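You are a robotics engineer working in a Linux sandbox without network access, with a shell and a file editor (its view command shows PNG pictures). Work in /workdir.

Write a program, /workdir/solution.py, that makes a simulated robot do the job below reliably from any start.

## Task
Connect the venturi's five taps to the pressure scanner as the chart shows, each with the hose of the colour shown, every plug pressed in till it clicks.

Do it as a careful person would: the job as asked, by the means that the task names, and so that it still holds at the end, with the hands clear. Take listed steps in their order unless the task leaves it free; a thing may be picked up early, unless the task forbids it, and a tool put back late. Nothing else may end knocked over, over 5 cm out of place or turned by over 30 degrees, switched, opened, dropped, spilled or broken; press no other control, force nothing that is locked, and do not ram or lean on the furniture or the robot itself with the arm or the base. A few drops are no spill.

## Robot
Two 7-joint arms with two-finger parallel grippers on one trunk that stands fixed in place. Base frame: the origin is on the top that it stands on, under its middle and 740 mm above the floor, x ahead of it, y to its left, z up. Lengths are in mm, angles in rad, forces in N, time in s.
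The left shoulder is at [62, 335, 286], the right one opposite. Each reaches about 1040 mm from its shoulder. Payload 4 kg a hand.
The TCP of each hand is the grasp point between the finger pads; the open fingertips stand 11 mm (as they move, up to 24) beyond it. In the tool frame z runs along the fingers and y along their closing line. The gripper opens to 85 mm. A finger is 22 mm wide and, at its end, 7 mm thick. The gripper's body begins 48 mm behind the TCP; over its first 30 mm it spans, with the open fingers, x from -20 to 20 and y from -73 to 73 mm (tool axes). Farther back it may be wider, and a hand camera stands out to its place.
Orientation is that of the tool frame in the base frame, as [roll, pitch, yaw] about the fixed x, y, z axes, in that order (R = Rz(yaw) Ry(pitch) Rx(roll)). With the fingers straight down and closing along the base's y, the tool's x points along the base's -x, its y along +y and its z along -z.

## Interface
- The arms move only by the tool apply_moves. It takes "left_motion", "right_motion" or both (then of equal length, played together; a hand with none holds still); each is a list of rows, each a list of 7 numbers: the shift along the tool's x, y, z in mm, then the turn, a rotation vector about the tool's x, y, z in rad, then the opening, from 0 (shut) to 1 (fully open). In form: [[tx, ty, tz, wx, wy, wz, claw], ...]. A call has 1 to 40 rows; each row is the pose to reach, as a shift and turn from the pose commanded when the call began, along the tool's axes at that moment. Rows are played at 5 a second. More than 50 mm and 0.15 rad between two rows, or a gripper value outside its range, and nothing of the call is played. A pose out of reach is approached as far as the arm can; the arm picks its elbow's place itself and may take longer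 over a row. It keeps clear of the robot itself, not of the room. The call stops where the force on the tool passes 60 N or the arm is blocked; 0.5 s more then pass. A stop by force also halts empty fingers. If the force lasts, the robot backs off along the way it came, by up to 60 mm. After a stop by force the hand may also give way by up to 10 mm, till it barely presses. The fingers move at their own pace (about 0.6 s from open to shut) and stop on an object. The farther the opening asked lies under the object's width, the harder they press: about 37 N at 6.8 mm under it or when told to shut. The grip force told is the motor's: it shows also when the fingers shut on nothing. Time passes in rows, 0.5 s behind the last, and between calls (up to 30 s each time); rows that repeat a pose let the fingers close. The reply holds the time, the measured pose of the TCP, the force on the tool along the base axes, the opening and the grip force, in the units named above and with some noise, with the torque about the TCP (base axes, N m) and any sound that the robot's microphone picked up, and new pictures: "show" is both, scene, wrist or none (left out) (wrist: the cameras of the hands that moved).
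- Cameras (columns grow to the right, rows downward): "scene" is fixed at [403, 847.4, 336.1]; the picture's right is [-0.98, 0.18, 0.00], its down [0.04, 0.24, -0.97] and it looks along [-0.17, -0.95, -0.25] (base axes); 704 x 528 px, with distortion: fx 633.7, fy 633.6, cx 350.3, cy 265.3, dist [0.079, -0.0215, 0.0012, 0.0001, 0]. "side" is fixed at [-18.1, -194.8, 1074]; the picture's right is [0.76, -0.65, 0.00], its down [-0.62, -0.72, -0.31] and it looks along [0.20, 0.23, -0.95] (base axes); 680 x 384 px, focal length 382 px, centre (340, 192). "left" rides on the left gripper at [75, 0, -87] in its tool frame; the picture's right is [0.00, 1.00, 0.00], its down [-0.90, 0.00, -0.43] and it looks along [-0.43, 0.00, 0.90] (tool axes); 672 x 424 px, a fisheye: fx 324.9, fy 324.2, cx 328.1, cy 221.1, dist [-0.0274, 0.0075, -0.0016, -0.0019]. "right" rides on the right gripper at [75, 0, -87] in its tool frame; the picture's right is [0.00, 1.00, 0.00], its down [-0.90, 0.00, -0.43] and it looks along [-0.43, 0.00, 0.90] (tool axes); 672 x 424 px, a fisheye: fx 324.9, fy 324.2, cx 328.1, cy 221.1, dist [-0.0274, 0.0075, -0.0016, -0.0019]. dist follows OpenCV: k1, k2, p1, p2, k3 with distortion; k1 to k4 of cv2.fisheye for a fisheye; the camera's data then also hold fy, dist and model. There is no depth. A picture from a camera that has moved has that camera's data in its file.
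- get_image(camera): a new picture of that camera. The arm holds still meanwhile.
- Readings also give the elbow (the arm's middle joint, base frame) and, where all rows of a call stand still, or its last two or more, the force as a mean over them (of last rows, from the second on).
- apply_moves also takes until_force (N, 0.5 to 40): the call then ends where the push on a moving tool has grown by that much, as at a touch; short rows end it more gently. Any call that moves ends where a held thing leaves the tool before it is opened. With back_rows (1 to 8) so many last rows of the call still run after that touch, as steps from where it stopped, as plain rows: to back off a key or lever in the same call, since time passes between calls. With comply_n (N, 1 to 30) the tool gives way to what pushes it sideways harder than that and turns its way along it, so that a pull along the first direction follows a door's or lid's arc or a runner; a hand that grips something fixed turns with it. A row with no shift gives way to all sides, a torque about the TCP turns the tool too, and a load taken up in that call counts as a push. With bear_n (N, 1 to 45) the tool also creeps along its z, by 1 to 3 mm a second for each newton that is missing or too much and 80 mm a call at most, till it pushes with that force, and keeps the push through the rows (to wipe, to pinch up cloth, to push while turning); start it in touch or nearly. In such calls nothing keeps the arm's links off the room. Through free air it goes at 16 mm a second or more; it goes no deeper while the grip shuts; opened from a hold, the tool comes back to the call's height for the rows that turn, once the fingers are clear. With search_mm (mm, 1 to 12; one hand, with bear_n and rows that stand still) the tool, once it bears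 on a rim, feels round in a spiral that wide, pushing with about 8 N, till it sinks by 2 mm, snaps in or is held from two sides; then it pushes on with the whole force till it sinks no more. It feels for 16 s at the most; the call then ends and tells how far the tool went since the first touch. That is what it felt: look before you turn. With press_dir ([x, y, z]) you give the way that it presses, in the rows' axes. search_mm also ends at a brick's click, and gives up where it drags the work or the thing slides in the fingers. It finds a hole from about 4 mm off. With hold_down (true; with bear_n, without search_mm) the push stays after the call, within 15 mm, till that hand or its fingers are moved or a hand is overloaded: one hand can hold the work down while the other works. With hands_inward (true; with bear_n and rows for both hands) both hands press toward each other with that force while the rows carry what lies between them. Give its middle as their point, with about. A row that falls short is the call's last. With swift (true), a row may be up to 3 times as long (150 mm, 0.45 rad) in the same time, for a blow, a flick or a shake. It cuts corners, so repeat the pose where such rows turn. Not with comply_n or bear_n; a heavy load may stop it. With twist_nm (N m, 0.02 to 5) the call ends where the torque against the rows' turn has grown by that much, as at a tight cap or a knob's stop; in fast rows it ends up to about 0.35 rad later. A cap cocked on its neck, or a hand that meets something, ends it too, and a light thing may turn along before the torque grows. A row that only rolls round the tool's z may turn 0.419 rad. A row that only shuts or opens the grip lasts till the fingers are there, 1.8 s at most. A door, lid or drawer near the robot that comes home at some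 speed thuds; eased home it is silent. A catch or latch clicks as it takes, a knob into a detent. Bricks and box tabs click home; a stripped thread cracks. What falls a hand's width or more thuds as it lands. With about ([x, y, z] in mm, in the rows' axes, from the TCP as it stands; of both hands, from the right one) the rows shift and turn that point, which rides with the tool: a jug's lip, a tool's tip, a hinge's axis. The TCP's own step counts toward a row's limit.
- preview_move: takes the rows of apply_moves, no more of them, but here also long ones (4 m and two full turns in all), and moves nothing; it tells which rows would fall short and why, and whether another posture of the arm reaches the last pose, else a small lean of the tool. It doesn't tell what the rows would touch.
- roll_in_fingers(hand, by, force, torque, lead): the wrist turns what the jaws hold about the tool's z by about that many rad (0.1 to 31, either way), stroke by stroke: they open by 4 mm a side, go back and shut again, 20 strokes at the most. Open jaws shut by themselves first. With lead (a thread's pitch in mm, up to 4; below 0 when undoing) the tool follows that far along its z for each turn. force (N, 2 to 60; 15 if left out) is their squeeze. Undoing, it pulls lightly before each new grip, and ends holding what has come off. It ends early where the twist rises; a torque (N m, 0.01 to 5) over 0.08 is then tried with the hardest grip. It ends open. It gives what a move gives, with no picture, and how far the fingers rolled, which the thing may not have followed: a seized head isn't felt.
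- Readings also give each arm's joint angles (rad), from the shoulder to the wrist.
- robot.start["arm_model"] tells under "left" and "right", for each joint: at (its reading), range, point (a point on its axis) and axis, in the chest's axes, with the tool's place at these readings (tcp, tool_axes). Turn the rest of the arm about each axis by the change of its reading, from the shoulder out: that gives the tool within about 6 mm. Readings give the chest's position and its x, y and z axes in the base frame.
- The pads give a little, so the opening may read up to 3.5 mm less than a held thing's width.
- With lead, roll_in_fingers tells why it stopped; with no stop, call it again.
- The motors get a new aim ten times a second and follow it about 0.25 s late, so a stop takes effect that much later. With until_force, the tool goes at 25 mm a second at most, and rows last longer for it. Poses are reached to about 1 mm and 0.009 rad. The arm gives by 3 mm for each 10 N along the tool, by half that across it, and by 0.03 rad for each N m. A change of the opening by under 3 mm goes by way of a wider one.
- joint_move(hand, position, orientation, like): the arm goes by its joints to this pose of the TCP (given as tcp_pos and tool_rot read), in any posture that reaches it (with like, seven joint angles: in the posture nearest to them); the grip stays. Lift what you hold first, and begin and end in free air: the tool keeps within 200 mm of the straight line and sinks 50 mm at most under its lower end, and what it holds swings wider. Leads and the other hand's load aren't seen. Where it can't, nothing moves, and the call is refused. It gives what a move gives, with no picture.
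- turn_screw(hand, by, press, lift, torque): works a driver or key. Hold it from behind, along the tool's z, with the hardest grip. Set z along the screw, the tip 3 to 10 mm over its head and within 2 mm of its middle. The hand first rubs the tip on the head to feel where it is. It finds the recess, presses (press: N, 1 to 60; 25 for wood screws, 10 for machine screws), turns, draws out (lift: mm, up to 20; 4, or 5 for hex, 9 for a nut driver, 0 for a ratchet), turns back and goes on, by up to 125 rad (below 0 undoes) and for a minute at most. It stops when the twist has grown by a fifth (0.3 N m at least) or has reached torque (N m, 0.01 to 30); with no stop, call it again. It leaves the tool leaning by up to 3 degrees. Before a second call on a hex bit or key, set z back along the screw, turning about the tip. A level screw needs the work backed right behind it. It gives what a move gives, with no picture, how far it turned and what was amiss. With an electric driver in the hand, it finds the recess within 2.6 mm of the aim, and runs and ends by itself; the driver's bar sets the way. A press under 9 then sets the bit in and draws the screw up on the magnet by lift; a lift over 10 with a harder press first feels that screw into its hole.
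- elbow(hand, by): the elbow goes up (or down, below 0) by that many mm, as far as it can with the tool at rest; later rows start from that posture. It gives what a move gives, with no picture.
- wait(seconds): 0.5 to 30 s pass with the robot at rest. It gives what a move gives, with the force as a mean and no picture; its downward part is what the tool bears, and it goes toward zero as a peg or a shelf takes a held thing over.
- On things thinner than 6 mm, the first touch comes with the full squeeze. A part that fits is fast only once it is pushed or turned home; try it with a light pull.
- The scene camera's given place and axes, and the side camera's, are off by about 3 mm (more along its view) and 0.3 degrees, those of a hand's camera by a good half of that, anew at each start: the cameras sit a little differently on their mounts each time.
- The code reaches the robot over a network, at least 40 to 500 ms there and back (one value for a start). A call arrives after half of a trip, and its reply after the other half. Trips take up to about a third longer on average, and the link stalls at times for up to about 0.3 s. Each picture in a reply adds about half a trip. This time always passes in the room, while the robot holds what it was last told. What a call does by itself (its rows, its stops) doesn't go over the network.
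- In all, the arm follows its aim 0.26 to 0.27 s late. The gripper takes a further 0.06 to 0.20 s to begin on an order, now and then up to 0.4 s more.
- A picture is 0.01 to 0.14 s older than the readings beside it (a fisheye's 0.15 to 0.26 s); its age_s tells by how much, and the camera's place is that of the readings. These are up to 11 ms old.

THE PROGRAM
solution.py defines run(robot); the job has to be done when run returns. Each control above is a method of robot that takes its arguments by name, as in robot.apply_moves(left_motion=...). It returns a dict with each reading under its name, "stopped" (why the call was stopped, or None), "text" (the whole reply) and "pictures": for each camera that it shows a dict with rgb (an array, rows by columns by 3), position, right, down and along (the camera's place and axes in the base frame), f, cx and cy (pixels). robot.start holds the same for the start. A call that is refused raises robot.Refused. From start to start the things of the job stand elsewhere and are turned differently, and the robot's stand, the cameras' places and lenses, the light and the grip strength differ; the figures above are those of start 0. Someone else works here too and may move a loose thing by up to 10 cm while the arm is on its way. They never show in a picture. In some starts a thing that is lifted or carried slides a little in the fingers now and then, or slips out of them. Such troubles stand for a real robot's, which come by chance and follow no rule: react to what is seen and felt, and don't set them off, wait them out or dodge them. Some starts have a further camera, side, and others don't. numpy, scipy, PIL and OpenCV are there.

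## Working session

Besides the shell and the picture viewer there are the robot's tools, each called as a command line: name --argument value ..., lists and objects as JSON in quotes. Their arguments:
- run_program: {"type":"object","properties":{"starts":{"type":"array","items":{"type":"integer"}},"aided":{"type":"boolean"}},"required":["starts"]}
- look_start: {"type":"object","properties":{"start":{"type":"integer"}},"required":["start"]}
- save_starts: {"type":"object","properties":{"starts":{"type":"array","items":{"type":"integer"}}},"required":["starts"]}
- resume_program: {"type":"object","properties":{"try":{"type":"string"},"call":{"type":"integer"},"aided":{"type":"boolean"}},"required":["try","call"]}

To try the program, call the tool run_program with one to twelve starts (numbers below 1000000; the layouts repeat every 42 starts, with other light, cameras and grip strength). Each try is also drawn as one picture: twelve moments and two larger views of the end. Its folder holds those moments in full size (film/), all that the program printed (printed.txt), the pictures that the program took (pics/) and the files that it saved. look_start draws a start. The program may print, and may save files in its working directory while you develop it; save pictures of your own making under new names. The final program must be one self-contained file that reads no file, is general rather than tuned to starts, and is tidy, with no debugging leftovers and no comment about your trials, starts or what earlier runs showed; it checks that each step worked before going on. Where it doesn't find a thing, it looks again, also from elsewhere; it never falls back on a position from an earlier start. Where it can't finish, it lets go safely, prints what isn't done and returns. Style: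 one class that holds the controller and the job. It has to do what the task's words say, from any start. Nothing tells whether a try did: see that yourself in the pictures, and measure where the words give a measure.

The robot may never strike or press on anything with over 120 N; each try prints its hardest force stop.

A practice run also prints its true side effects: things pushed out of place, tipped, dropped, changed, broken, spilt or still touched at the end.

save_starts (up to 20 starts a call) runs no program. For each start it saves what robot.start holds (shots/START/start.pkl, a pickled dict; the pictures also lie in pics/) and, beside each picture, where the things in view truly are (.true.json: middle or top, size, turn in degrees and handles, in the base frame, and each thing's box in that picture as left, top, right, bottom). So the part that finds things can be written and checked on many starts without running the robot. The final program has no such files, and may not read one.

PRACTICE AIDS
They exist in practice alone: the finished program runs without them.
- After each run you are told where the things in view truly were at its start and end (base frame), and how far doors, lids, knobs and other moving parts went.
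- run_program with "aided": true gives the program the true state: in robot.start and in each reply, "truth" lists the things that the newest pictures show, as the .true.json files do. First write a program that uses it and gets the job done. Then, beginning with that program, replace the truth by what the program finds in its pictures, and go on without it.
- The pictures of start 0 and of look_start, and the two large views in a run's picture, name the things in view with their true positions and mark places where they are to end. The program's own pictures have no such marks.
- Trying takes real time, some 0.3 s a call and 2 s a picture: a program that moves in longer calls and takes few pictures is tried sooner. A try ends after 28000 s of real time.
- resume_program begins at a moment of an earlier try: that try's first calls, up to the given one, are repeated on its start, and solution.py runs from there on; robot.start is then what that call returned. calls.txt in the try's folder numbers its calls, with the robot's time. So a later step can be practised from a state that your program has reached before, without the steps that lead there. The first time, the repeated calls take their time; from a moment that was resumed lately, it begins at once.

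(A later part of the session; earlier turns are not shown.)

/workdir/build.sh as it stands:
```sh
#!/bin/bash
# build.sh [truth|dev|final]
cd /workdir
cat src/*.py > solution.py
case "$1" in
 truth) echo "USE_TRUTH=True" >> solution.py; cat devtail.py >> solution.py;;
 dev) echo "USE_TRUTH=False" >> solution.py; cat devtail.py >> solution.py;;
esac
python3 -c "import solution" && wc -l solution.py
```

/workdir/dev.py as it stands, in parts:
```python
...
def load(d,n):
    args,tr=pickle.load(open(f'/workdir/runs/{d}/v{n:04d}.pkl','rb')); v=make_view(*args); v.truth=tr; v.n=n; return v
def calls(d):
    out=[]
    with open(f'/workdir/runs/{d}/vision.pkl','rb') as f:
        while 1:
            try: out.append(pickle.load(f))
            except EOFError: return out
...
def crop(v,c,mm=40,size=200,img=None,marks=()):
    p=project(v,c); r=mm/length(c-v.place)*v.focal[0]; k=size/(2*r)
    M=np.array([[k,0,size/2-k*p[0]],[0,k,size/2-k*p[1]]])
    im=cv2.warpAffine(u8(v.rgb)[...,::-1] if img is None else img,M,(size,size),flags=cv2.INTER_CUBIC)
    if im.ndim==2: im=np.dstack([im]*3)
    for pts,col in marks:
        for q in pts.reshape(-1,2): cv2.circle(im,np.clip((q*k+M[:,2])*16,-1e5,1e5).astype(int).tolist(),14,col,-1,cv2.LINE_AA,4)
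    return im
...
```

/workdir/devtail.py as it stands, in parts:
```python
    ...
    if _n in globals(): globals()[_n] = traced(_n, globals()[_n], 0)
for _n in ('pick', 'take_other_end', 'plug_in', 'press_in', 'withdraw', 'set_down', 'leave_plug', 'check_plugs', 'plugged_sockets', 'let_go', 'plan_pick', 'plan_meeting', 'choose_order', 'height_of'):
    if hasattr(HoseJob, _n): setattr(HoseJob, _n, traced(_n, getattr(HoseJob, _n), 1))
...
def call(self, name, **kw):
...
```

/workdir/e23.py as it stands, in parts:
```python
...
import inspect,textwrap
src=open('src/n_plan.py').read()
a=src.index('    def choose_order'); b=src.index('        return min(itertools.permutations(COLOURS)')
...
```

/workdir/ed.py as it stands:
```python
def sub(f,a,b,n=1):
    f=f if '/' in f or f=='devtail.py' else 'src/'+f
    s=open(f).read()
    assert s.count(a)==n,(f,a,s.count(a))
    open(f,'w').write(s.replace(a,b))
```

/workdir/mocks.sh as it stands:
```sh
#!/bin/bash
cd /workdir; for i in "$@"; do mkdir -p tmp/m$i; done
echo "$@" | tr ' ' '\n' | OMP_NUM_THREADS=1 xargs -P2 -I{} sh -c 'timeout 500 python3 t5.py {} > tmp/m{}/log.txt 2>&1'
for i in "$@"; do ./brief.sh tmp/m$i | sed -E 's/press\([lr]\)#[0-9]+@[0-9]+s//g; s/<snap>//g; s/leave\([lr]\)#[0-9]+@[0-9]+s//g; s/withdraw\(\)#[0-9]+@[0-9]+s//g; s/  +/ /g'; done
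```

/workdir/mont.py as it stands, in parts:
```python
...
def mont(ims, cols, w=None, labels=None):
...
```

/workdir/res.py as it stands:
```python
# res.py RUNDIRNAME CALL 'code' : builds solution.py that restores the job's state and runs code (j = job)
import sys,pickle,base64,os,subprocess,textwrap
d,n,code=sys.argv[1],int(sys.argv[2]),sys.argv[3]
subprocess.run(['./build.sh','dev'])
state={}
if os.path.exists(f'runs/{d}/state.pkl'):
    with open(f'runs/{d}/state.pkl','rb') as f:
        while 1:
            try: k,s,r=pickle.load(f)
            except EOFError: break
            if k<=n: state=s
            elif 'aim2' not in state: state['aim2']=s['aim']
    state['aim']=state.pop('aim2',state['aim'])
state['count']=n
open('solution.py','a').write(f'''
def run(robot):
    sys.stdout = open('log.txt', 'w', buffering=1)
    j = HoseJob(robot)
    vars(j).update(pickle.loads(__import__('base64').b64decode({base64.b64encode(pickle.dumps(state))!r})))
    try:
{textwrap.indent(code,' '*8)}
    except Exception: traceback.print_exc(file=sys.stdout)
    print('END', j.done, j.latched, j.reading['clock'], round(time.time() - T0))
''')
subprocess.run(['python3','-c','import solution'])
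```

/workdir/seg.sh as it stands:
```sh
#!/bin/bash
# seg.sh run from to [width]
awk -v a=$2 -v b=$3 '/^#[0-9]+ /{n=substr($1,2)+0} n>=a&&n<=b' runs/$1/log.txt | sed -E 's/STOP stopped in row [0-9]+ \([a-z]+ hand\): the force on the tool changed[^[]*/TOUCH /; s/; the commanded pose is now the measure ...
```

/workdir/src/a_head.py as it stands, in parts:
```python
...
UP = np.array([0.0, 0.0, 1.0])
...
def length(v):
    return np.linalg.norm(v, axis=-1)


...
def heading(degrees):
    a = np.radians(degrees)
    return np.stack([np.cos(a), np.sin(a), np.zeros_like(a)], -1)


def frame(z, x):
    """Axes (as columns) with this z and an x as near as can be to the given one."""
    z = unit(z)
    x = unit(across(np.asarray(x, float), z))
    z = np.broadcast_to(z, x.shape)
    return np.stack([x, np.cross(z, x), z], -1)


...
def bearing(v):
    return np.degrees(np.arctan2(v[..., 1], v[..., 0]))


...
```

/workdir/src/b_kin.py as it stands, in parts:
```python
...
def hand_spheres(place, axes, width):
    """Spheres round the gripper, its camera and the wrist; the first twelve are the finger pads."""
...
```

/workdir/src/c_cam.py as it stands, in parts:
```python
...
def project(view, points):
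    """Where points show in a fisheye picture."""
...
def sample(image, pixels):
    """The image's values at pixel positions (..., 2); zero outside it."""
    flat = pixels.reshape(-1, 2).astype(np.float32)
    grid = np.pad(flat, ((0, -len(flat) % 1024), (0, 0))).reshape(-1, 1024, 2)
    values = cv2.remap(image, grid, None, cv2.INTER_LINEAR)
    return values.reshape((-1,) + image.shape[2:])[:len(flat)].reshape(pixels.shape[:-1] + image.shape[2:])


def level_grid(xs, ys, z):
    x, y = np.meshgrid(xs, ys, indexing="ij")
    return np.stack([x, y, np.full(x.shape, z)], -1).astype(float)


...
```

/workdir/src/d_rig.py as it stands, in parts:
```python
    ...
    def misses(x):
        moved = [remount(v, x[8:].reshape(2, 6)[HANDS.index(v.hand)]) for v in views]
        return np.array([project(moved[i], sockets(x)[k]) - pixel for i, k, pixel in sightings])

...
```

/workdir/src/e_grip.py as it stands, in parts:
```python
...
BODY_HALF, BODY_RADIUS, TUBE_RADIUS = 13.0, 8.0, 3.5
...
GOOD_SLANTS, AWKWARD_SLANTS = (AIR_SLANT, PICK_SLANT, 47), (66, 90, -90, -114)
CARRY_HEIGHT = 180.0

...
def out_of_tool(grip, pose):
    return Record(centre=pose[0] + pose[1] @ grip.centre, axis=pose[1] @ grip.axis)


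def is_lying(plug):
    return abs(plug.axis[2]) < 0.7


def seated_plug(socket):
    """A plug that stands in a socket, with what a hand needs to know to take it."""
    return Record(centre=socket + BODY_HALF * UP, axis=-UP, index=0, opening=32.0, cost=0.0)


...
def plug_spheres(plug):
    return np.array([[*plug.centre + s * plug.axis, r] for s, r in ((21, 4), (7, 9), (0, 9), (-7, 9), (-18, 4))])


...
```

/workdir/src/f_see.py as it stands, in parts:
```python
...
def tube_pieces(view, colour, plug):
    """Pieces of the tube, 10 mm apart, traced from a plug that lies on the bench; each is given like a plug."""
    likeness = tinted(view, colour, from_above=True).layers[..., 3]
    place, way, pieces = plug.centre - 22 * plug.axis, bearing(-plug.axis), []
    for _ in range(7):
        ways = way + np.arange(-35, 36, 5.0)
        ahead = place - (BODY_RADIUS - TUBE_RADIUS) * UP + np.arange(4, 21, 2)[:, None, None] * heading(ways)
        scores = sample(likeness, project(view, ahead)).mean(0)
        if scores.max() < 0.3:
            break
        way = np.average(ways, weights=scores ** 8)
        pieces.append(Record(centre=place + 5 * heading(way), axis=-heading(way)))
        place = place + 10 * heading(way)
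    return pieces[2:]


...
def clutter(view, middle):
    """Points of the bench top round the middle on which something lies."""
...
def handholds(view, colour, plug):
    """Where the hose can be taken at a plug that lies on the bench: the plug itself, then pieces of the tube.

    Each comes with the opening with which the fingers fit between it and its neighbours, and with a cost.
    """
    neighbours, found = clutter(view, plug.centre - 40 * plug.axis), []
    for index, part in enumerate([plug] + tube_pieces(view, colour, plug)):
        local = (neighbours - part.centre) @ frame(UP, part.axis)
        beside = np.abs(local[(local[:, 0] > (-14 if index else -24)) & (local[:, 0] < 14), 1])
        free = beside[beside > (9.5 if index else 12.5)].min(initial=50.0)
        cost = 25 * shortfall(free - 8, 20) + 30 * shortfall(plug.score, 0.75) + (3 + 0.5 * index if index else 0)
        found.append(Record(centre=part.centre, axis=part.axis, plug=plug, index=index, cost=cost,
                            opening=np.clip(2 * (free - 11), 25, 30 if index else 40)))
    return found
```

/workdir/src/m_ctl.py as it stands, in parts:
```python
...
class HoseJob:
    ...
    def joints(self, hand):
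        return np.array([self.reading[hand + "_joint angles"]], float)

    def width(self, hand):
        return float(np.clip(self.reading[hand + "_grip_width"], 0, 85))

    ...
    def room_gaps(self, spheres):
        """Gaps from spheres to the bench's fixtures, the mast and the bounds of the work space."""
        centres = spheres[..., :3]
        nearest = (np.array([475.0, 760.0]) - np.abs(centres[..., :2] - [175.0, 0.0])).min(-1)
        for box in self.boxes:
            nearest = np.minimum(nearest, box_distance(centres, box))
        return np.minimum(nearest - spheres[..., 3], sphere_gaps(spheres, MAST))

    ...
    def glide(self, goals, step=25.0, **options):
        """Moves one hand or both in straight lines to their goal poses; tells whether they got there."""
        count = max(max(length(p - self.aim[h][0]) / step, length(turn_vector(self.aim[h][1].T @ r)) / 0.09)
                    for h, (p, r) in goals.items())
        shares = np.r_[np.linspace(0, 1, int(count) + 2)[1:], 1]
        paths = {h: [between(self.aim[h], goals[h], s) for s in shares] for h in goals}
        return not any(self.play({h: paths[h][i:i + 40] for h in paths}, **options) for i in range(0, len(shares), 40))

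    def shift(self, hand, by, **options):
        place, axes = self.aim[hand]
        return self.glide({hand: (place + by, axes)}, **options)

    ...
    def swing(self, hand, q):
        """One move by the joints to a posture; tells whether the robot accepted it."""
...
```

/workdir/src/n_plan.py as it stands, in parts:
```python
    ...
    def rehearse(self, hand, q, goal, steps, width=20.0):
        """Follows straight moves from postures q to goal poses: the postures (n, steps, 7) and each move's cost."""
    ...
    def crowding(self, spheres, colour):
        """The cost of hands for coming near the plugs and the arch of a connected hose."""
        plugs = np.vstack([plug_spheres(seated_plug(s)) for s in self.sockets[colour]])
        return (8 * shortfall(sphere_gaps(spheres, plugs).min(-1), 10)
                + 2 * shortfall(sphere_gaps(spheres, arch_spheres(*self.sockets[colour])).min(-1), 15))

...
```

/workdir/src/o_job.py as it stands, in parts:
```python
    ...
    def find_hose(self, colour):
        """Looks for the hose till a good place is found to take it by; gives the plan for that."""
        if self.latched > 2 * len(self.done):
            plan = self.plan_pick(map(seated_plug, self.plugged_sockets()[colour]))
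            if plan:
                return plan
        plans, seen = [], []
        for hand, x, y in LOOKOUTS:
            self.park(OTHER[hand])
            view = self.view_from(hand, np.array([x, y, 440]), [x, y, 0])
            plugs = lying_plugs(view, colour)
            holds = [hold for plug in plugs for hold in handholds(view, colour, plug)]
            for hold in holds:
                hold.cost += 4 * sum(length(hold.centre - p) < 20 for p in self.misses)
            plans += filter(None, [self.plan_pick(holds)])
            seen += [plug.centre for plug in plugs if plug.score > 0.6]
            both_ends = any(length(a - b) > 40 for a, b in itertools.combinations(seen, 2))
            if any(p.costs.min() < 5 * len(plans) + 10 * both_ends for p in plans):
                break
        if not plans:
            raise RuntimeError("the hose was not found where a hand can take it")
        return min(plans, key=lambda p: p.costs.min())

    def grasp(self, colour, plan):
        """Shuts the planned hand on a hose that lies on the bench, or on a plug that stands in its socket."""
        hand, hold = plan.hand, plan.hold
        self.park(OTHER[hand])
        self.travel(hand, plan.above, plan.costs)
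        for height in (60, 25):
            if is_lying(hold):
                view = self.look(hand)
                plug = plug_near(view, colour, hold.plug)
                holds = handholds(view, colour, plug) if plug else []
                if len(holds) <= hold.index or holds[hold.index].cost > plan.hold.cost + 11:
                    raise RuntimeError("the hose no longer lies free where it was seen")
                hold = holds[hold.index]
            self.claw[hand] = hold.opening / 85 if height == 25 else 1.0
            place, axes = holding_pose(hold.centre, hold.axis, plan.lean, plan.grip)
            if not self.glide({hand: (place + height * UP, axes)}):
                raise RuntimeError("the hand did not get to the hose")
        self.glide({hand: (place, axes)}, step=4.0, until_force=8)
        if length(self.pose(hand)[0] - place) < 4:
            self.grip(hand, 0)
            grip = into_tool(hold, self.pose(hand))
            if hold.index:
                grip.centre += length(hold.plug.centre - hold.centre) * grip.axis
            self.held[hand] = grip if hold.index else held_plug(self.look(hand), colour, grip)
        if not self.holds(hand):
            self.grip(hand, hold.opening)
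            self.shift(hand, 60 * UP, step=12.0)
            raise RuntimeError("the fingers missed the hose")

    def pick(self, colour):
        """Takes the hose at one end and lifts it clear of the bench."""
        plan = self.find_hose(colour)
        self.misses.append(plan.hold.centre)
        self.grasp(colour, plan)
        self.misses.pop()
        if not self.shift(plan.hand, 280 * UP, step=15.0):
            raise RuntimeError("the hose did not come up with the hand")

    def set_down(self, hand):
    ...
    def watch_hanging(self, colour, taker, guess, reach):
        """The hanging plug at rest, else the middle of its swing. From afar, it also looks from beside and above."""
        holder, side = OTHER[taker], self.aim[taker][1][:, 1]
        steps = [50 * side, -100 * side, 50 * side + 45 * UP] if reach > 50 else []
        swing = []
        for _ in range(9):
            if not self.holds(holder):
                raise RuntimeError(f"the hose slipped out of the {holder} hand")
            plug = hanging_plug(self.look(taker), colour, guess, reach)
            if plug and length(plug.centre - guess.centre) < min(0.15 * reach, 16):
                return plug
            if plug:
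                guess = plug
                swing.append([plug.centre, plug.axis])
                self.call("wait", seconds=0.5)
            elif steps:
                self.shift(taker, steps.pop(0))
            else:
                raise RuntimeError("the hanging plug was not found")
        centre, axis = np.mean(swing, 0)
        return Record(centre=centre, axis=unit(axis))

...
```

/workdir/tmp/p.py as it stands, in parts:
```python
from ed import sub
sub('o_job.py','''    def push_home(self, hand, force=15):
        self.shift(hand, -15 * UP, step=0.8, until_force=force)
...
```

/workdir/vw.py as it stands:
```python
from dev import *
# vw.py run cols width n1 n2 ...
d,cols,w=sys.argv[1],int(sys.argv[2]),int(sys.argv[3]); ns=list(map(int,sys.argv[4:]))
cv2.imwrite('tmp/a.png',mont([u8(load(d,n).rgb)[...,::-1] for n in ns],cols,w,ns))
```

View /workdir/tmp/a.png

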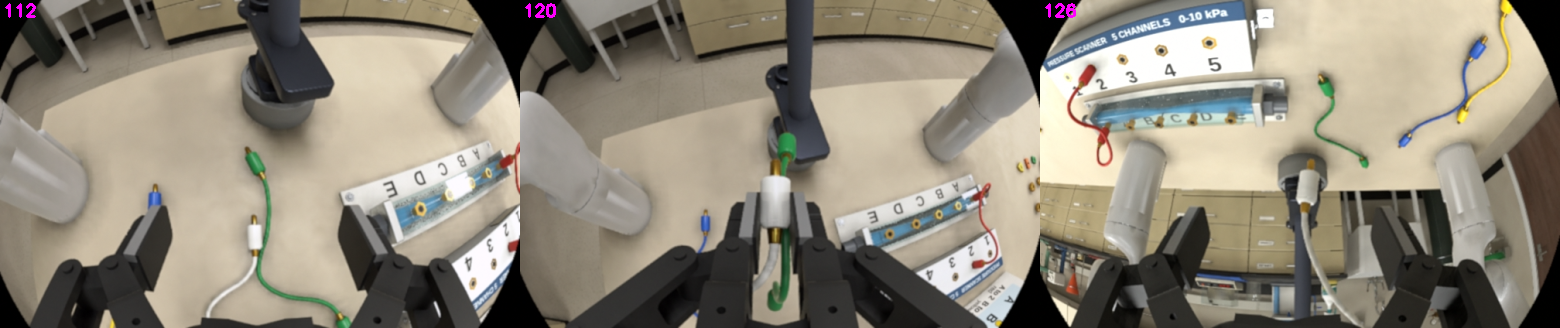

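```bash
cd /workdir && cp -r src old/src023 && python3 - <<'E'
from ed import sub
open('src/n_plan.py','a').write('''
    def plan_draw(self, hand, axis):
        """A level shift with room for the hand and its plug, as near as can be to the way that the plug points."""
        place, axes = self.aim[hand]
        for distance, change in itertools.product((110, 70), (0, -30, 30, -60, 60)):
            draw = distance * heading(bearing(axis) + change)
            poses = [(place + DRAW_HEIGHT * UP + share * draw, axes) for share in (0.5, 1)]
            spheres = np.vstack([np.vstack([hand_spheres(*pose, self.width(hand)),
                                            plug_spheres(out_of_tool(self.held[hand], pose))]) for pose in poses])
            cost = self.rehearse(hand, self.joints(hand), poses[1], 3)[1][0]
            if cost < 3 and self.room_gaps(spheres).min() > 20 and not any(self.crowding(spheres, c) for c in self.done):
                return draw
        return np.zeros(3)
''')
sub('e_grip.py','CARRY_HEIGHT = 180.0','DRAW_HEIGHT, CARRY_HEIGHT = 40.0, 180.0')
sub('o_job.py','''        """Takes the hose at one end and lifts it clear of the bench."""
''','''        """Takes the hose at one end, draws it out from under any that lies across it, and lifts it off the bench."""
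''')
sub('o_job.py','''        if not self.shift(plan.hand, 280 * UP, step=15.0):
            raise RuntimeError("the hose did not come up with the hand")
''','''        place, axes = self.aim[plan.hand]
        draw = self.plan_draw(plan.hand, plan.hold.axis) * is_lying(plan.hold)
        for offset in (DRAW_HEIGHT * UP, DRAW_HEIGHT * UP + draw, 280 * UP):
            if not self.glide({plan.hand: (place + offset, axes)}, step=15.0):
                raise RuntimeError("the hose did not come up with the hand")
''')
sub('o_job.py','''            if plug and length(plug.centre - guess.centre) < min(0.15 * reach, 16):
                return plug
            if plug:
                guess = plug
                swing.append([plug.centre, plug.axis])
                self.call("wait", seconds=0.5)
            elif steps:
                self.shift(taker, steps.pop(0))
            else:
                raise RuntimeError("the hanging plug was not found")
''','''            if steps and not (plug and plug.score > 0.54):
                self.shift(taker, steps.pop(0))
            elif not plug:
                raise RuntimeError("the hanging plug was not found")
            elif length(plug.centre - guess.centre) < min(0.15 * reach, 16):
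                return plug
            else:
                guess = plug
                swing.append([plug.centre, plug.axis])
                self.call("wait", seconds=0.5)
''')
E
awk 'length>120{print FILENAME": "FNR}' src/*.py
sed -i "s/'choose_order', 'height_of')/'choose_order', 'height_of', 'plan_draw')/" devtail.py
sed -n 30,40p runs/022_start87/calls.txt | cut -c1-120
python3 res.py 022_start87 32 'j.setbacks, j.misses = 0, []
j.grip_costs = j.rate_grips("red")
j.pick("red")
h = [h for h in HANDS if j.held[h]][0]
j.look(h)
j.take_other_end("red", h)'
```

```text
src/n_plan.py: 195
30 72.5 s joint_move
31 73.8 s wait
32 74.0 s get_image
33 78.7 s joint_move
34 81.4 s joint_move
35 82.6 s wait
36 82.8 s get_image
37 86.5 s joint_move
38 89.2 s joint_move
39 89.5 s get_image
40 91.5 s apply_moves
1691 solution.py
```

resume_program --try "022_start87" --call 32

```text
start 87: the program ran to its end; ended at 74 s after 0 calls; force stops 0; side effects: none; picture: runs/023_start87/film.png
truly, at the start (base frame, mm): red pressure hose middle [430.0, -46.0, 4.0]; red hose plug middle [325.0, 8.0, 8.0], turned -104.0 degrees; red hose plug middle [547.0, -48.0, 8.0], turned -104.0 degrees; yellow pressure hose middle [226.0, -288.0, 4.0]; yellow hose plug middle [122.0, -234.0, 8.0], turned -104.0 degrees; yellow hose plug middle [343.0, -291.0, 8.0], turned -104.0 degrees; green pressure hose middle [357.0, -59.0, 8.0]; green hose plug middle [244.0, -26.0, 8.0], turned -93.0 degrees; green hose plug middle [473.0, -40.0, 8.0], turned -95.0 degrees; blue pressure hose middle [311.0, -250.0, 4.0]; blue hose plug middle [195.0, -232.0, 8.0], turned -86.0 degrees; blue hose plug middle [423.0, -214.0, 8.0], turned -86.0 degrees; white pressure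 hose middle [378.0, -134.0, 4.0]; white hose plug middle [261.0, -121.0, 8.0], turned -83.0 degrees; white hose plug middle [488.0, -94.0, 8.0], turned -83.0 degrees; hose chart middle [594.0, 228.0, 133.0], turned -91.0 degrees
truly, at the end (base frame, mm): red pressure hose middle [430.0, -46.0, 4.0]; red hose plug middle [325.0, 8.0, 8.0], turned -104.0 degrees; red hose plug middle [547.0, -48.0, 8.0], turned -104.0 degrees; yellow pressure hose middle [226.0, -288.0, 4.0]; yellow hose plug middle [122.0, -234.0, 8.0], turned -104.0 degrees; yellow hose plug middle [343.0, -291.0, 8.0], turned -104.0 degrees; green pressure hose middle [357.0, -59.0, 8.0]; green hose plug middle [244.0, -26.0, 8.0], turned -93.0 degrees; green hose plug middle [473.0, -40.0, 8.0], turned -95.0 degrees; blue pressure hose middle [311.0, -250.0, 4.0]; blue hose plug middle [195.0, -232.0, 8.0], turned -86.0 degrees; blue hose plug middle [423.0, -214.0, 8.0], turned -86.0 degrees; white pressure hose middle [378.0, -134.0, 4.0]; white hose plug middle [261.0, -121.0, 8.0], turned -83.0 degrees; white hose plug middle [488.0, -94.0, 8.0], turned -83.0 degrees; hose chart middle [594.0, 228.0, 133.0], turned -91.0 degrees
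```

```bash
cd /workdir && tail -5 runs/023_start87/log.txt; python3 - <<'E'
from ed import sub
sub('n_plan.py','''            cost = self.rehearse(hand, self.joints(hand), poses[1], 3)[1][0]
            if cost < 3 and self.room_gaps(spheres).min() > 20 and not any(self.crowding(spheres, c) for c in self.done):
                return draw
''','''            clear = self.room_gaps(spheres).min() > 20 and not any(self.crowding(spheres, c) for c in self.done)
            if clear and self.rehearse(hand, self.joints(hand), poses[1], 3)[1][0] < 3:
                return draw
''')
E
python3 res.py 022_start87 33 'j.setbacks, j.misses = 0, []
j.grip_costs = j.rate_grips("red")
j.pick("red")
h = [h for h in HANDS if j.held[h]][0]
j.look(h)
j.take_other_end("red", h)'
```

```text
  File "solution.py", line 78, in box_distance
    centre, axes, half = box
    ^^^^^^^^^^^^^^^^^^
TypeError: cannot unpack non-iterable NoneType object
END [] 0 74.0 82
1691 solution.py
```

resume_program --try "022_start87" --call 33

```text
start 87: the program ran to its end; ended at 176 s after 45 calls; force stops 0; side effects: vt red hose b is still touched; vt green hose b is still touched; vt red hose is still touched; vt green hose is still touched; picture: runs/024_start87/film.png
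truly, at the start (base frame, mm): red pressure hose middle [430.0, -46.0, 4.0]; red hose plug middle [325.0, 8.0, 8.0], turned -104.0 degrees; red hose plug middle [547.0, -48.0, 8.0], turned -104.0 degrees; yellow pressure hose middle [226.0, -288.0, 4.0]; yellow hose plug middle [122.0, -234.0, 8.0], turned -104.0 degrees; yellow hose plug middle [343.0, -291.0, 8.0], turned -104.0 degrees; green pressure hose middle [357.0, -59.0, 8.0]; green hose plug middle [244.0, -26.0, 8.0], turned -93.0 degrees; green hose plug middle [473.0, -40.0, 8.0], turned -95.0 degrees; blue pressure hose middle [311.0, -250.0, 4.0]; blue hose plug middle [195.0, -232.0, 8.0], turned -86.0 degrees; blue hose plug middle [423.0, -214.0, 8.0], turned -86.0 degrees; white pressure hose middle [378.0, -134.0, 4.0]; white hose plug middle [261.0, -121.0, 8.0], turned -83.0 degrees; white hose plug middle [488.0, -94.0, 8.0], turned -83.0 degrees; hose chart middle [594.0, 228.0, 133.0], turned -91.0 degrees
truly, at the end (base frame, mm): red pressure hose middle [408.0, -76.0, 287.0]; red hose plug middle [472.0, -17.0, 359.0], turned -104.0 degrees; red hose plug middle [395.0, -83.0, 169.0], turned -130.0 degrees; yellow pressure hose middle [226.0, -288.0, 4.0]; yellow hose plug middle [122.0, -234.0, 8.0], turned -104.0 degrees; yellow hose plug middle [343.0, -291.0, 8.0], turned -104.0 degrees; green pressure hose middle [417.0, -60.0, 298.0]; green hose plug middle [429.0, 2.0, 233.0], turned 68.0 degrees; green hose plug middle [407.0, -108.0, 225.0], turned -88.0 degrees; blue pressure hose middle [311.0, -250.0, 4.0]; blue hose plug middle [195.0, -232.0, 8.0], turned -86.0 degrees; blue hose plug middle [423.0, -214.0, 8.0], turned -86.0 degrees; white pressure hose middle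 [378.0, -134.0, 4.0]; white hose plug middle [261.0, -121.0, 8.0], turned -83.0 degrees; white hose plug middle [488.0, -94.0, 8.0], turned -83.0 degrees; venturi logbook middle [628.0, -290.0, 7.0], turned -177.0 degrees
```

```bash
cd /workdir && ./seg.sh 024_start87 34 80 230 | grep -v joint | head -40; ls runs/024_start87 | grep ^v | tr '\n' ' '
```

```text
#35 95s wait 
 = lying_plugs [{centre=[331.17 5.92 7.96] axis=[-0.97 0.24 -0. ] score=0.89}] 
 = plan_pick {hold={centre=[371.72 -15.05 8.04] axis=[-0.63 0.77 -0. ] index=1 cost=3.50 opening=30.00} hand=left grip={centre=[ 0. 0. 17.] axis=[1. 0. 0.]} lean=[0. 0. 1.] costs=[10. 11.35 10.86 10.26 11.23 11.72 11.94 11.21]} 
#38 100s wait 
 = lying_plugs [{centre=[540.45 -46.16 7.98] axis=[ 0.97 -0.24 0. ] score=0.89} {centre=[330.87 5.91 7.97] axis=[-0.97 0.24 -0. ] score=0.85}] 
 = plan_pick {hold={centre=[371.5 -15.03 8.04] axis=[-0.65 0.76 -0. ] index=1 cost=3.50 opening=30.00} hand=left grip={centre=[ 0. 0. 17.] axis=[1. 0. 0.]} lean=[0. 0. 1.] costs=[10. 11.08 11.07 10.26 11.23 11.72 11.94 11.21]} 
 = plug_near {centre=[331.23 6.15 7.58] axis=[-0.97 0.24 -0.01] score=0.95} 
#44 112s apply l [371.1 -15.6 84.7] F[1. 0. 1.] w85.3 
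 = plug_near {centre=[331.34 6.47 7.24] axis=[-0.97 0.24 -0.02] score=0.94} 
#46 114s apply l [370.3 -16.2 50.6] F[ 0. -0. 0.] w29.7 
#47 116s apply l [371.7 -14.3 24.7] F[ 0. 1. -0.] w29.7 {'until_force': 8} 
#48 118s apply l [371.7 -14.4 24.6] F[-1. -0. -0.] w4.6 
 = plan_draw [0. 0. 0.] 
#49 120s apply l [372.3 -13.5 64.9] F[-0. 1. -0.] w4.6 
#50 121s apply l [372.1 -13.4 64.6] F[-0. -0. -0.] w4.6 
#51 125s apply l [370.8 -15.7 305.2] F[ 0. 0. -0.] w3.8 
>> take_other_end [red left]
 = plan_meeting {cost=0.54 socket={left:[254.85 319.91 50.06] right:[374.87 264.89 48.2 ]} lean={left:0.00 right:0.00} yaw=312.00 spot=[ 330. -140. 180.]} 
 = hanging_plug {centre=[ 310.08 -134.81 157.21] axis=[ 0.36 -0.11 -0.93] score=0.92} 
#60 146s wait 
 = hanging_plug {centre=[ 309.69 -135.08 157.4 ] axis=[ 0.36 -0.1 -0.93] score=0.91} 
 = plan_meeting {cost=3.87 socket={left:[254.85 319.91 50.06] right:[374.87 264.89 48.2 ]} lean={left:0.00 right:0.00} yaw=288.00 spot=[400. -90. 180.]} 
 = hanging_plug {centre=[401.74 -83.93 175.81] axis=[-0.24 -0.28 -0.93] score=0.95} 
#68 165s apply l [437.9 -51. 359.8] F[-1. -0. -1.] w4.5 
 = hanging_plug {centre=[400.35 -91.46 179.02] axis=[-0.24 -0.27 -0.93] score=0.95} 
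#70 168s apply r [ 416.3 -140.2 212.2] F[ 0. 0. -0.] w85.1 
 = hanging_plug {centre=[399.96 -92.27 179.27] axis=[-0.24 -0.28 -0.93] score=0.95} 
#72 170s apply r [402.9 -98.6 199.3] F[-0. -0. -0.] w85.1 
 = hanging_plug {centre=[399.02 -86.94 177.74] axis=[-0.25 -0.25 -0.94] score=0.95} 
#74 172s wait 
 = hanging_plug {centre=[399.46 -87.03 177.84] axis=[-0.25 -0.24 -0.94] score=0.93} 
#76 173s apply r [402.1 -93.6 198.3] F[-0. -2. 0.] w85.1 
#77 175s apply r [402.2 -93.7 198.4] F[ 0. -1. 1.] w16.5 
 = held_plug {centre=[ 1.99 1.3 26.7 ] axis=[0.64 0.13 0.76] score=0.81} 
END [] 0 175.4 262
v0036.pkl v0039.pkl v0043.pkl v0045.pkl v0052.pkl v0059.pkl v0061.pkl v0067.pkl v0069.pkl v0071.pkl v0073.pkl v0075.pkl v0078.pkl vision.pkl 
```

```bash
cd /workdir && python3 vw.py 024_start87 3 520 45 52 78; sed -i 's/(0, -30, 30, -60, 60))/(0, -30, 30, -60, 60, -90, 90))/' src/n_plan.py; python3 res.py 024_start87 48 'h = "left"
j.held[h] = Record(centre=np.array([46.0, 0, 17]), axis=np.array([1.0, 0, 0]))
place, axes = j.aim[h]
draw = j.plan_draw(h, axes[:, 0])
for offset in (DRAW_HEIGHT * UP, DRAW_HEIGHT * UP + draw, 280 * UP):
    j.glide({h: (place + offset, axes)}, step=15.0)
    j.look(h)'; sed -n 44,50p runs/024_start87/calls.txt
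```

```text
1691 solution.py
44 112.2 s apply_moves
45 112.4 s get_image
46 114.1 s apply_moves
47 116.4 s apply_moves
48 118.2 s apply_moves
49 119.8 s apply_moves
50 120.9 s apply_moves
```

View /workdir/tmp/a.png

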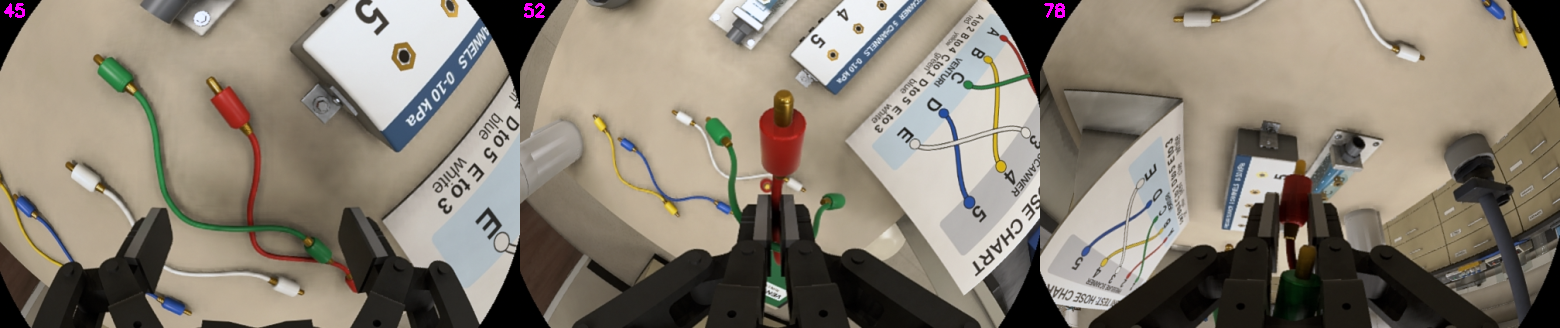

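resume_program --try "024_start87" --call 48

```text
start 87: the program ran to its end; ended at 128 s after 6 calls; force stops 0; side effects: vt red hose is still touched; picture: runs/025_start87/film.png
truly, at the start (base frame, mm): red pressure hose middle [430.0, -46.0, 4.0]; red hose plug middle [325.0, 8.0, 8.0], turned -104.0 degrees; red hose plug middle [547.0, -48.0, 8.0], turned -104.0 degrees; yellow pressure hose middle [226.0, -288.0, 4.0]; yellow hose plug middle [122.0, -234.0, 8.0], turned -104.0 degrees; yellow hose plug middle [343.0, -291.0, 8.0], turned -104.0 degrees; green pressure hose middle [357.0, -59.0, 8.0]; green hose plug middle [244.0, -26.0, 8.0], turned -93.0 degrees; green hose plug middle [473.0, -40.0, 8.0], turned -95.0 degrees; blue pressure hose middle [311.0, -250.0, 4.0]; blue hose plug middle [195.0, -232.0, 8.0], turned -86.0 degrees; blue hose plug middle [423.0, -214.0, 8.0], turned -86.0 degrees; white pressure hose middle [378.0, -134.0, 4.0]; white hose plug middle [261.0, -121.0, 8.0], turned -83.0 degrees; white hose plug middle [488.0, -94.0, 8.0], turned -83.0 degrees; hose chart middle [594.0, 228.0, 133.0], turned -91.0 degrees
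truly, at the end (base frame, mm): red pressure hose middle [401.0, -48.0, 239.0]; red hose plug middle [339.0, 20.0, 304.0], turned -41.0 degrees; red hose plug middle [421.0, -67.0, 125.0], turned -46.0 degrees; yellow pressure hose middle [226.0, -288.0, 4.0]; yellow hose plug middle [122.0, -234.0, 8.0], turned -104.0 degrees; yellow hose plug middle [343.0, -291.0, 8.0], turned -104.0 degrees; green pressure hose middle [382.0, -115.0, 4.0]; green hose plug middle [267.0, -106.0, 8.0], turned -83.0 degrees; green hose plug middle [488.0, -66.0, 8.0], turned -77.0 degrees; blue pressure hose middle [311.0, -250.0, 4.0]; blue hose plug middle [195.0, -232.0, 8.0], turned -86.0 degrees; blue hose plug middle [423.0, -214.0, 8.0], turned -86.0 degrees; white pressure hose middle [378.0, -135.0, 4.0]; white hose plug middle [261.0, -123.0, 8.0], turned -82.0 degrees; white hose plug middle [488.0, -95.0, 8.0], turned -83.0 degrees; hose chart middle [594.0, 228.0, 133.0], turned -91.0 degrees
```

```bash
cd /workdir && python3 - <<'E'
from ed import sub
sub('f_see.py','''    """Pieces of the tube, 10 mm apart, traced from a plug that lies on the bench; each is given like a plug."""
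''','''    """Pieces of the tube, 10 mm apart, traced from a plug that lies on the bench.

    Each is given like a plug, and tells whether it is bare or something lies across it.
    """
''')
sub('f_see.py','''    place, way, pieces = plug.centre - 22 * plug.axis, bearing(-plug.axis), []
    for _ in range(7):
        ways = way + np.arange(-35, 36, 5.0)
        ahead = place - (BODY_RADIUS - TUBE_RADIUS) * UP + np.arange(4, 21, 2)[:, None, None] * heading(ways)
''','''    place, way, pieces = plug.centre - 22 * plug.axis, bearing(-plug.axis), []
    for _ in range(13):
        ways, core = way + np.arange(-35, 36, 5.0), place - (BODY_RADIUS - TUBE_RADIUS) * UP
        ahead = core + np.arange(4, 21, 2)[:, None, None] * heading(ways)
''')
sub('f_see.py','''        pieces.append(Record(centre=place + 5 * heading(way), axis=-heading(way)))
        place = place + 10 * heading(way)
    return pieces[2:]
''','''        strip = core + level_grid(np.arange(4, 14), np.arange(-6, 7), 0) @ frame(UP, heading(way)).T
        bare = sample(likeness, project(view, strip)).max(1).min() > 0.3
        pieces.append(Record(centre=place + 5 * heading(way), axis=-heading(way), bare=bare))
        place = place + 10 * heading(way)
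    return pieces
''')
sub('f_see.py','''    Each comes with the opening with which the fingers fit between it and its neighbours, and with a cost.
    """
    neighbours, found = clutter(view, plug.centre - 40 * plug.axis), []
    for index, part in enumerate([plug] + tube_pieces(view, colour, plug)):
''','''    Each tells the opening with which the fingers fit between it and its neighbours, whether another hose lies across
    the tube near it, and a cost.
    """
    neighbours, pieces, found = clutter(view, plug.centre - 40 * plug.axis), tube_pieces(view, colour, plug), []
    for index, part in enumerate([plug] + pieces[2:7]):
        crossed = not all(piece.bare for piece in pieces[:index + 8 if index else 6])
''')
sub('f_see.py','''        found.append(Record(centre=part.centre, axis=part.axis, plug=plug, index=index, cost=cost,
                            opening=np.clip(2 * (free - 11), 25, 30 if index else 40)))
''','''        found.append(Record(centre=part.centre, axis=part.axis, plug=plug, index=index, cost=cost + 3 * crossed,
                            crossed=crossed, opening=np.clip(2 * (free - 11), 25, 30 if index else 40)))
''')
sub('e_grip.py','index=0, opening=32.0, cost=0.0)','index=0, opening=32.0, crossed=False, cost=0.0)')
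sub('o_job.py','''        draw = self.plan_draw(plan.hand, plan.hold.axis) * is_lying(plan.hold)
        for offset in (DRAW_HEIGHT * UP, DRAW_HEIGHT * UP + draw, 280 * UP):
''','''        draw = self.plan_draw(plan.hand, hold.axis) if hold.crossed else []
        for offset in draw + [280 * UP]:
''')
sub('o_job.py','''        self.grasp(colour, plan)
        self.misses.pop()
''','''        hold = self.grasp(colour, plan)
        self.misses.pop()
''')
sub('o_job.py','''        """Shuts the planned hand on a hose that lies on the bench, or on a plug that stands in its socket."""
''','''        """Shuts the planned hand on a hose on the bench or a plug in its socket; gives the handhold as last seen."""
''')
sub('o_job.py','''            raise RuntimeError("the fingers missed the hose")
''','''            raise RuntimeError("the fingers missed the hose")
        return hold
''')
sub('n_plan.py','''        """A level shift with room for the hand and its plug, as near as can be to the way that the plug points."""
''','''        """The corners of a low, clear way for the hand, as near as can be to the way that its plug points."""
''')
sub('n_plan.py','''                return draw
        return np.zeros(3)
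''','''                return [DRAW_HEIGHT * UP, DRAW_HEIGHT * UP + draw]
        return []
''')
E
awk 'length>120{print FILENAME": "FNR}' src/*.py
cat > e25.py <<'E'
from dev import *
import os
ims=[];lab=[];tot=0
for d in sorted(os.listdir('runs')):
    if d[:3] not in ('017','018','022'): continue
    cs=calls(d)
    for a,b in zip(cs,cs[1:]):
        if a[0]==b[0]=='plug_near' and a[2] and b[2]:
            tot+=1
            fl=[]
            for c in (a,b):
                v=load(d,c[1][0][1]); ps=tube_pieces(v,c[1][1],c[2]); fl.append(not all(p.bare for p in ps[:6]))
            if any(fl):
                P=lambda q: project(v,np.array([p.centre-4.5*UP for p in q]).reshape(-1,3))
                ims.append(crop(v,b[2].centre-40*b[2].axis,70,170,marks=[(P([p for p in ps if p.bare]),(0,0,0)),(P([p for p in ps if not p.bare]),(255,0,255))])); lab.append(f'{d[9:]}{b[1][1][0]} {int(fl[0])}{int(fl[1])}')
print(tot,len(ims))
cv2.imwrite('tmp/a.png',mont(ims[:45],9,170,lab[:45]))
E
python3 e25.py
```

```text
184 55
```

View /workdir/tmp/a.png

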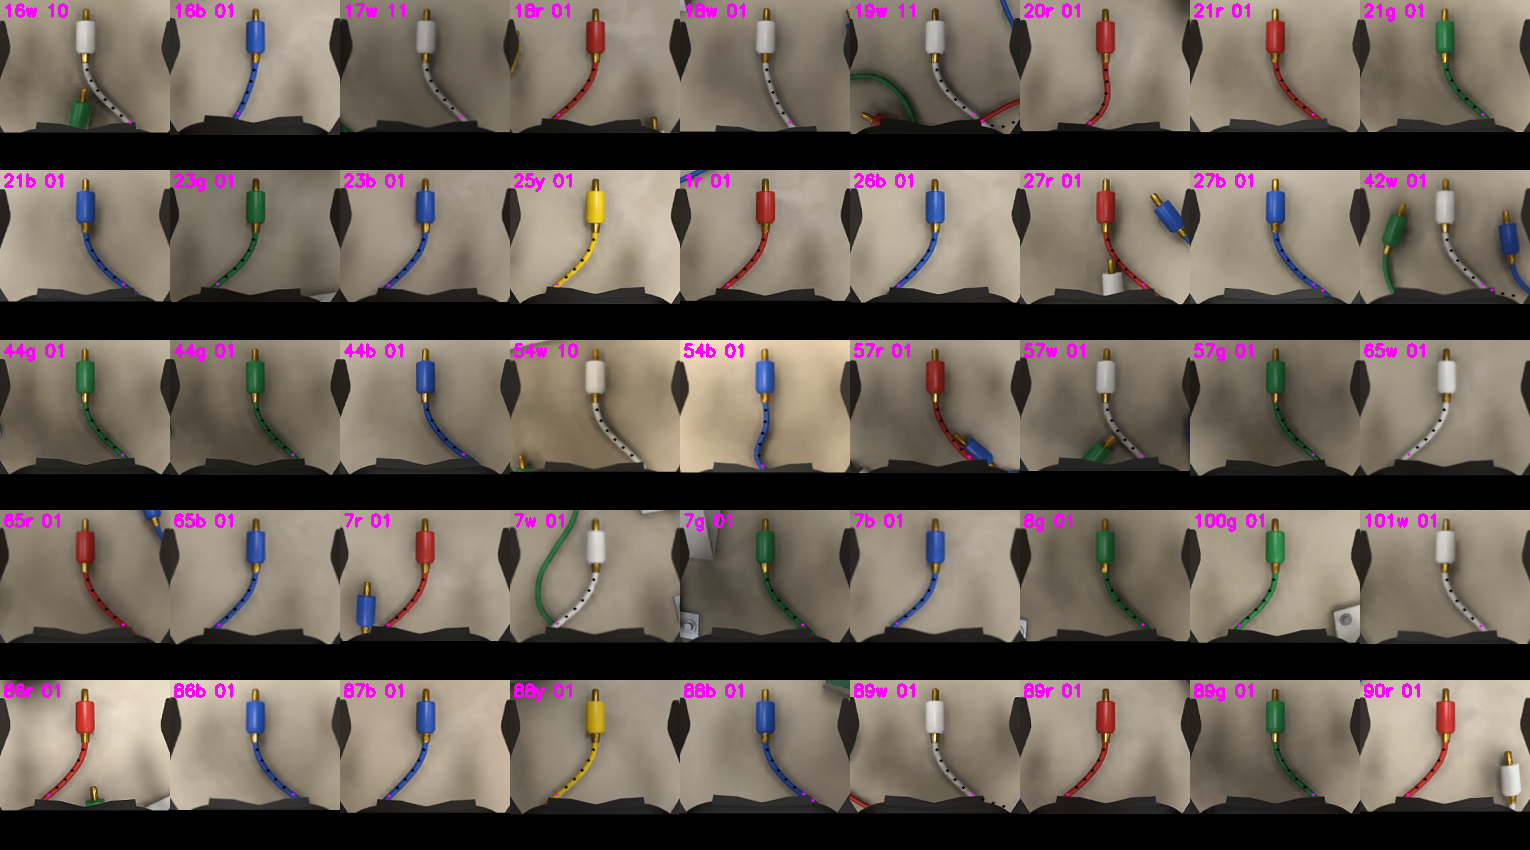

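```bash
cd /workdir && python3 - <<'E'
from ed import sub
sub('f_see.py','''index=index, cost=cost + 3 * crossed,
                            crossed=crossed, opening''','''index=index, cost=cost, crossed=crossed,
                            opening''')
sub('o_job.py','self.plan_draw(plan.hand, hold.axis) if hold.crossed else []','self.plan_draw(plan.hand, plan.hold.axis) if plan.hold.crossed else []')
sub('o_job.py','hold = self.grasp(colour, plan)','self.grasp(colour, plan)')
sub('o_job.py','''"""Shuts the planned hand on a hose on the bench or a plug in its socket; gives the handhold as last seen."""''','''"""Shuts the planned hand on a hose that lies on the bench, or on a plug that stands in its socket."""''')
sub('o_job.py','''        return hold
''','')
sub('o_job.py','hold.cost += 4 * sum(','hold.cost += 3 * hold.crossed + 4 * sum(')
sub('f_see.py','''        bare = sample(likeness, project(view, strip)).max(1).min() > 0.3
''','''        bare = sample(likeness, project(view, strip)).max(1).min()
''')
E
cat > e25.py <<'E'
from dev import *
import os
out=[];tot=0
for d in sorted(os.listdir('runs')):
    if d[:3] not in ('017','018','022'): continue
    cs=[c for c in calls(d) if c[0]=='lying_plugs']
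    for c in cs:
        v=load(d,c[1][0][1])
        for pl in c[2]:
            tot+=1
            ps=tube_pieces(v,c[1][1],pl); m=min([p.bare for p in ps[:9]],default=1)
            if m<0.6 or len(ps)<9:
                P=lambda q: project(v,np.array([p.centre-4.5*UP for p in q]).reshape(-1,3))
                out.append((m,crop(v,pl.centre-50*pl.axis,75,150,marks=[(P([p for p in ps if p.bare>.3]),(0,0,0)),(P([p for p in ps if p.bare<=.3]),(255,0,255))]),f'{d[9:]}{c[1][1][0]} {m:.2f} {len(ps)}'))
out.sort(key=lambda o:o[0])
print(tot,len(out),sum(o[0]<.3 for o in out))
out=out[:70]
cv2.imwrite('tmp/a.png',mont([o[1] for o in out],10,150,[o[2] for o in out]))
E
python3 e25.py
```

```text
380 69 18
```

View /workdir/tmp/a.png

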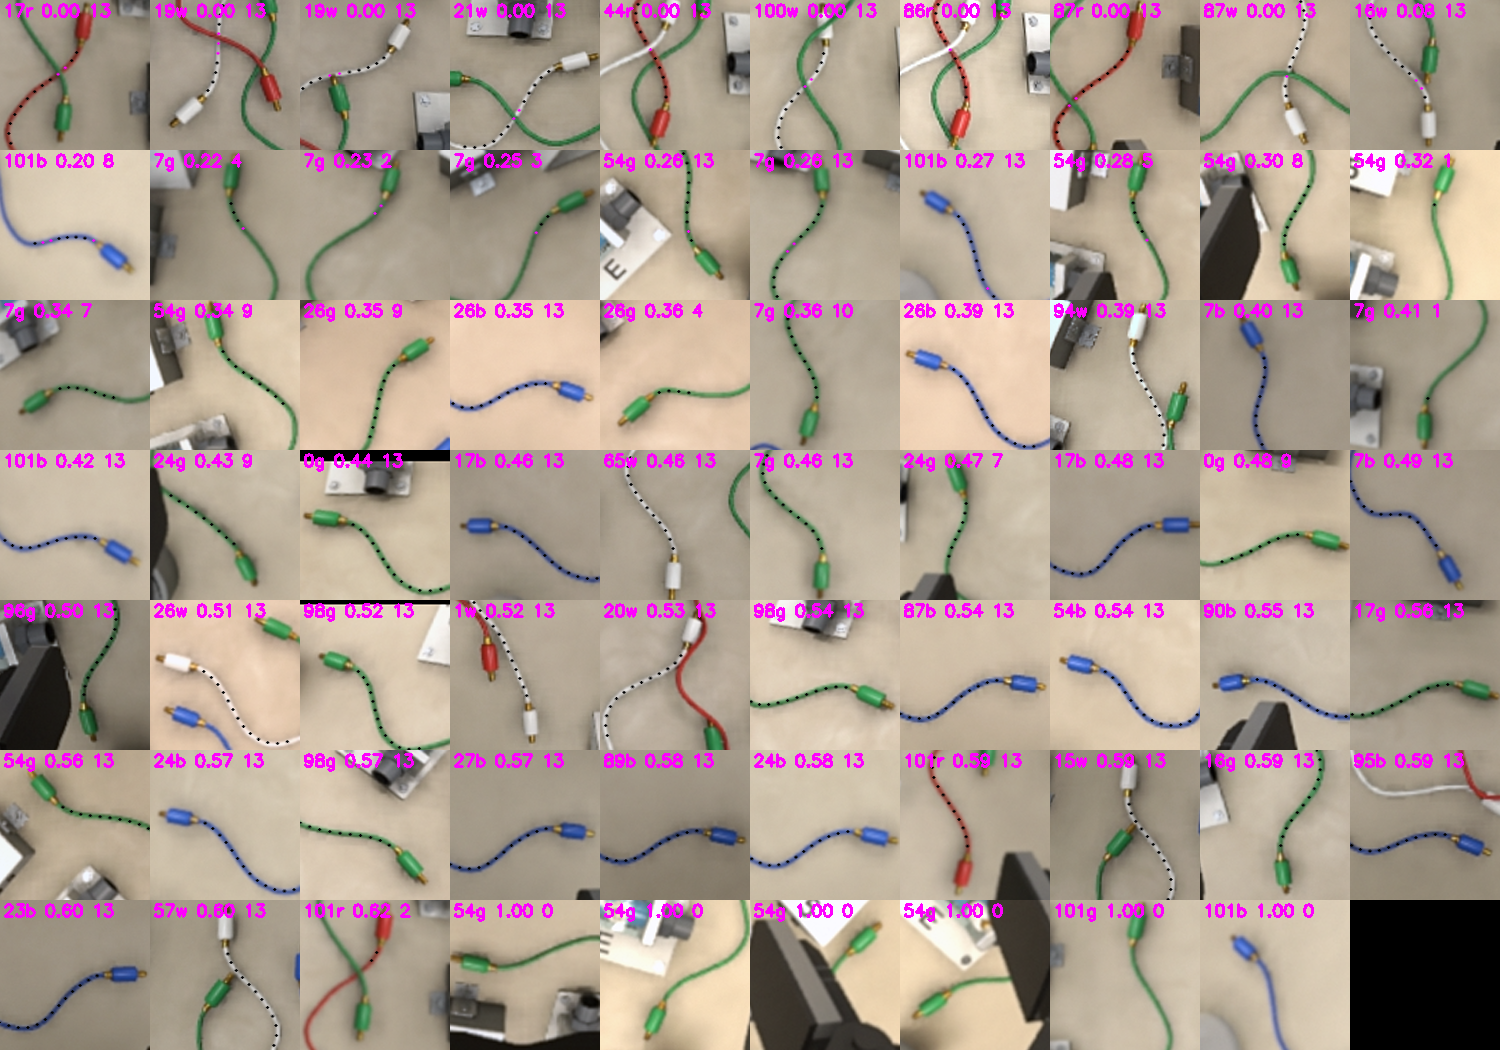

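```bash
cd /workdir && sed -i 's/        if scores.max() < 0.3:/        if scores.max() < 0.15:/' src/f_see.py && sed -i 's/if m<0.6 or len(ps)<9/if m<0.2 or len(ps)<9/' e25.py && python3 e25.py && python3 - <<'E'
from ed import sub
sub('f_see.py','''strip)).max(1).min()
''','''strip)).max(1).min() > 0.12
''')
E
awk 'length>120{print FILENAME": "FNR}' src/*.py; ./build.sh dev; ./mocks.sh 3 13 | cut -c1-400
```

```text
380 25 25
1698 solution.py
tmp/m3 
 pick(red)#29@39s !!AttributeError: 'types.SimpleNamespace' object has no attribute 'bare'
tmp/m13 
 pick(red)#29@39s !!AttributeError: 'types.SimpleNamespace' object has no attribute 'bare'
```

View /workdir/tmp/a.png

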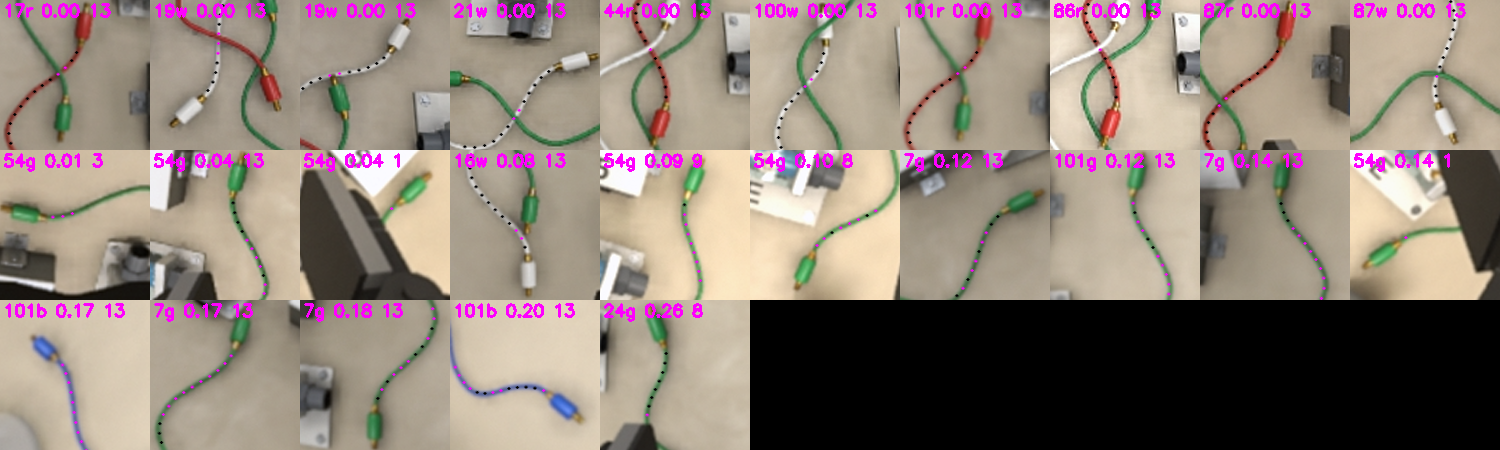

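```bash
cd /workdir && sed -i 's/strip)).max(1).min() > 0.12/strip)).max(1).min() > 0.05/' src/f_see.py && grep -n "tube_pieces" t5.py mock.py
```

```text
t5.py:15:tube_pieces=lambda v,c,p:[Record(centre=p.centre-(47+10*k)*p.axis,axis=p.axis) for k in range(5)]
```

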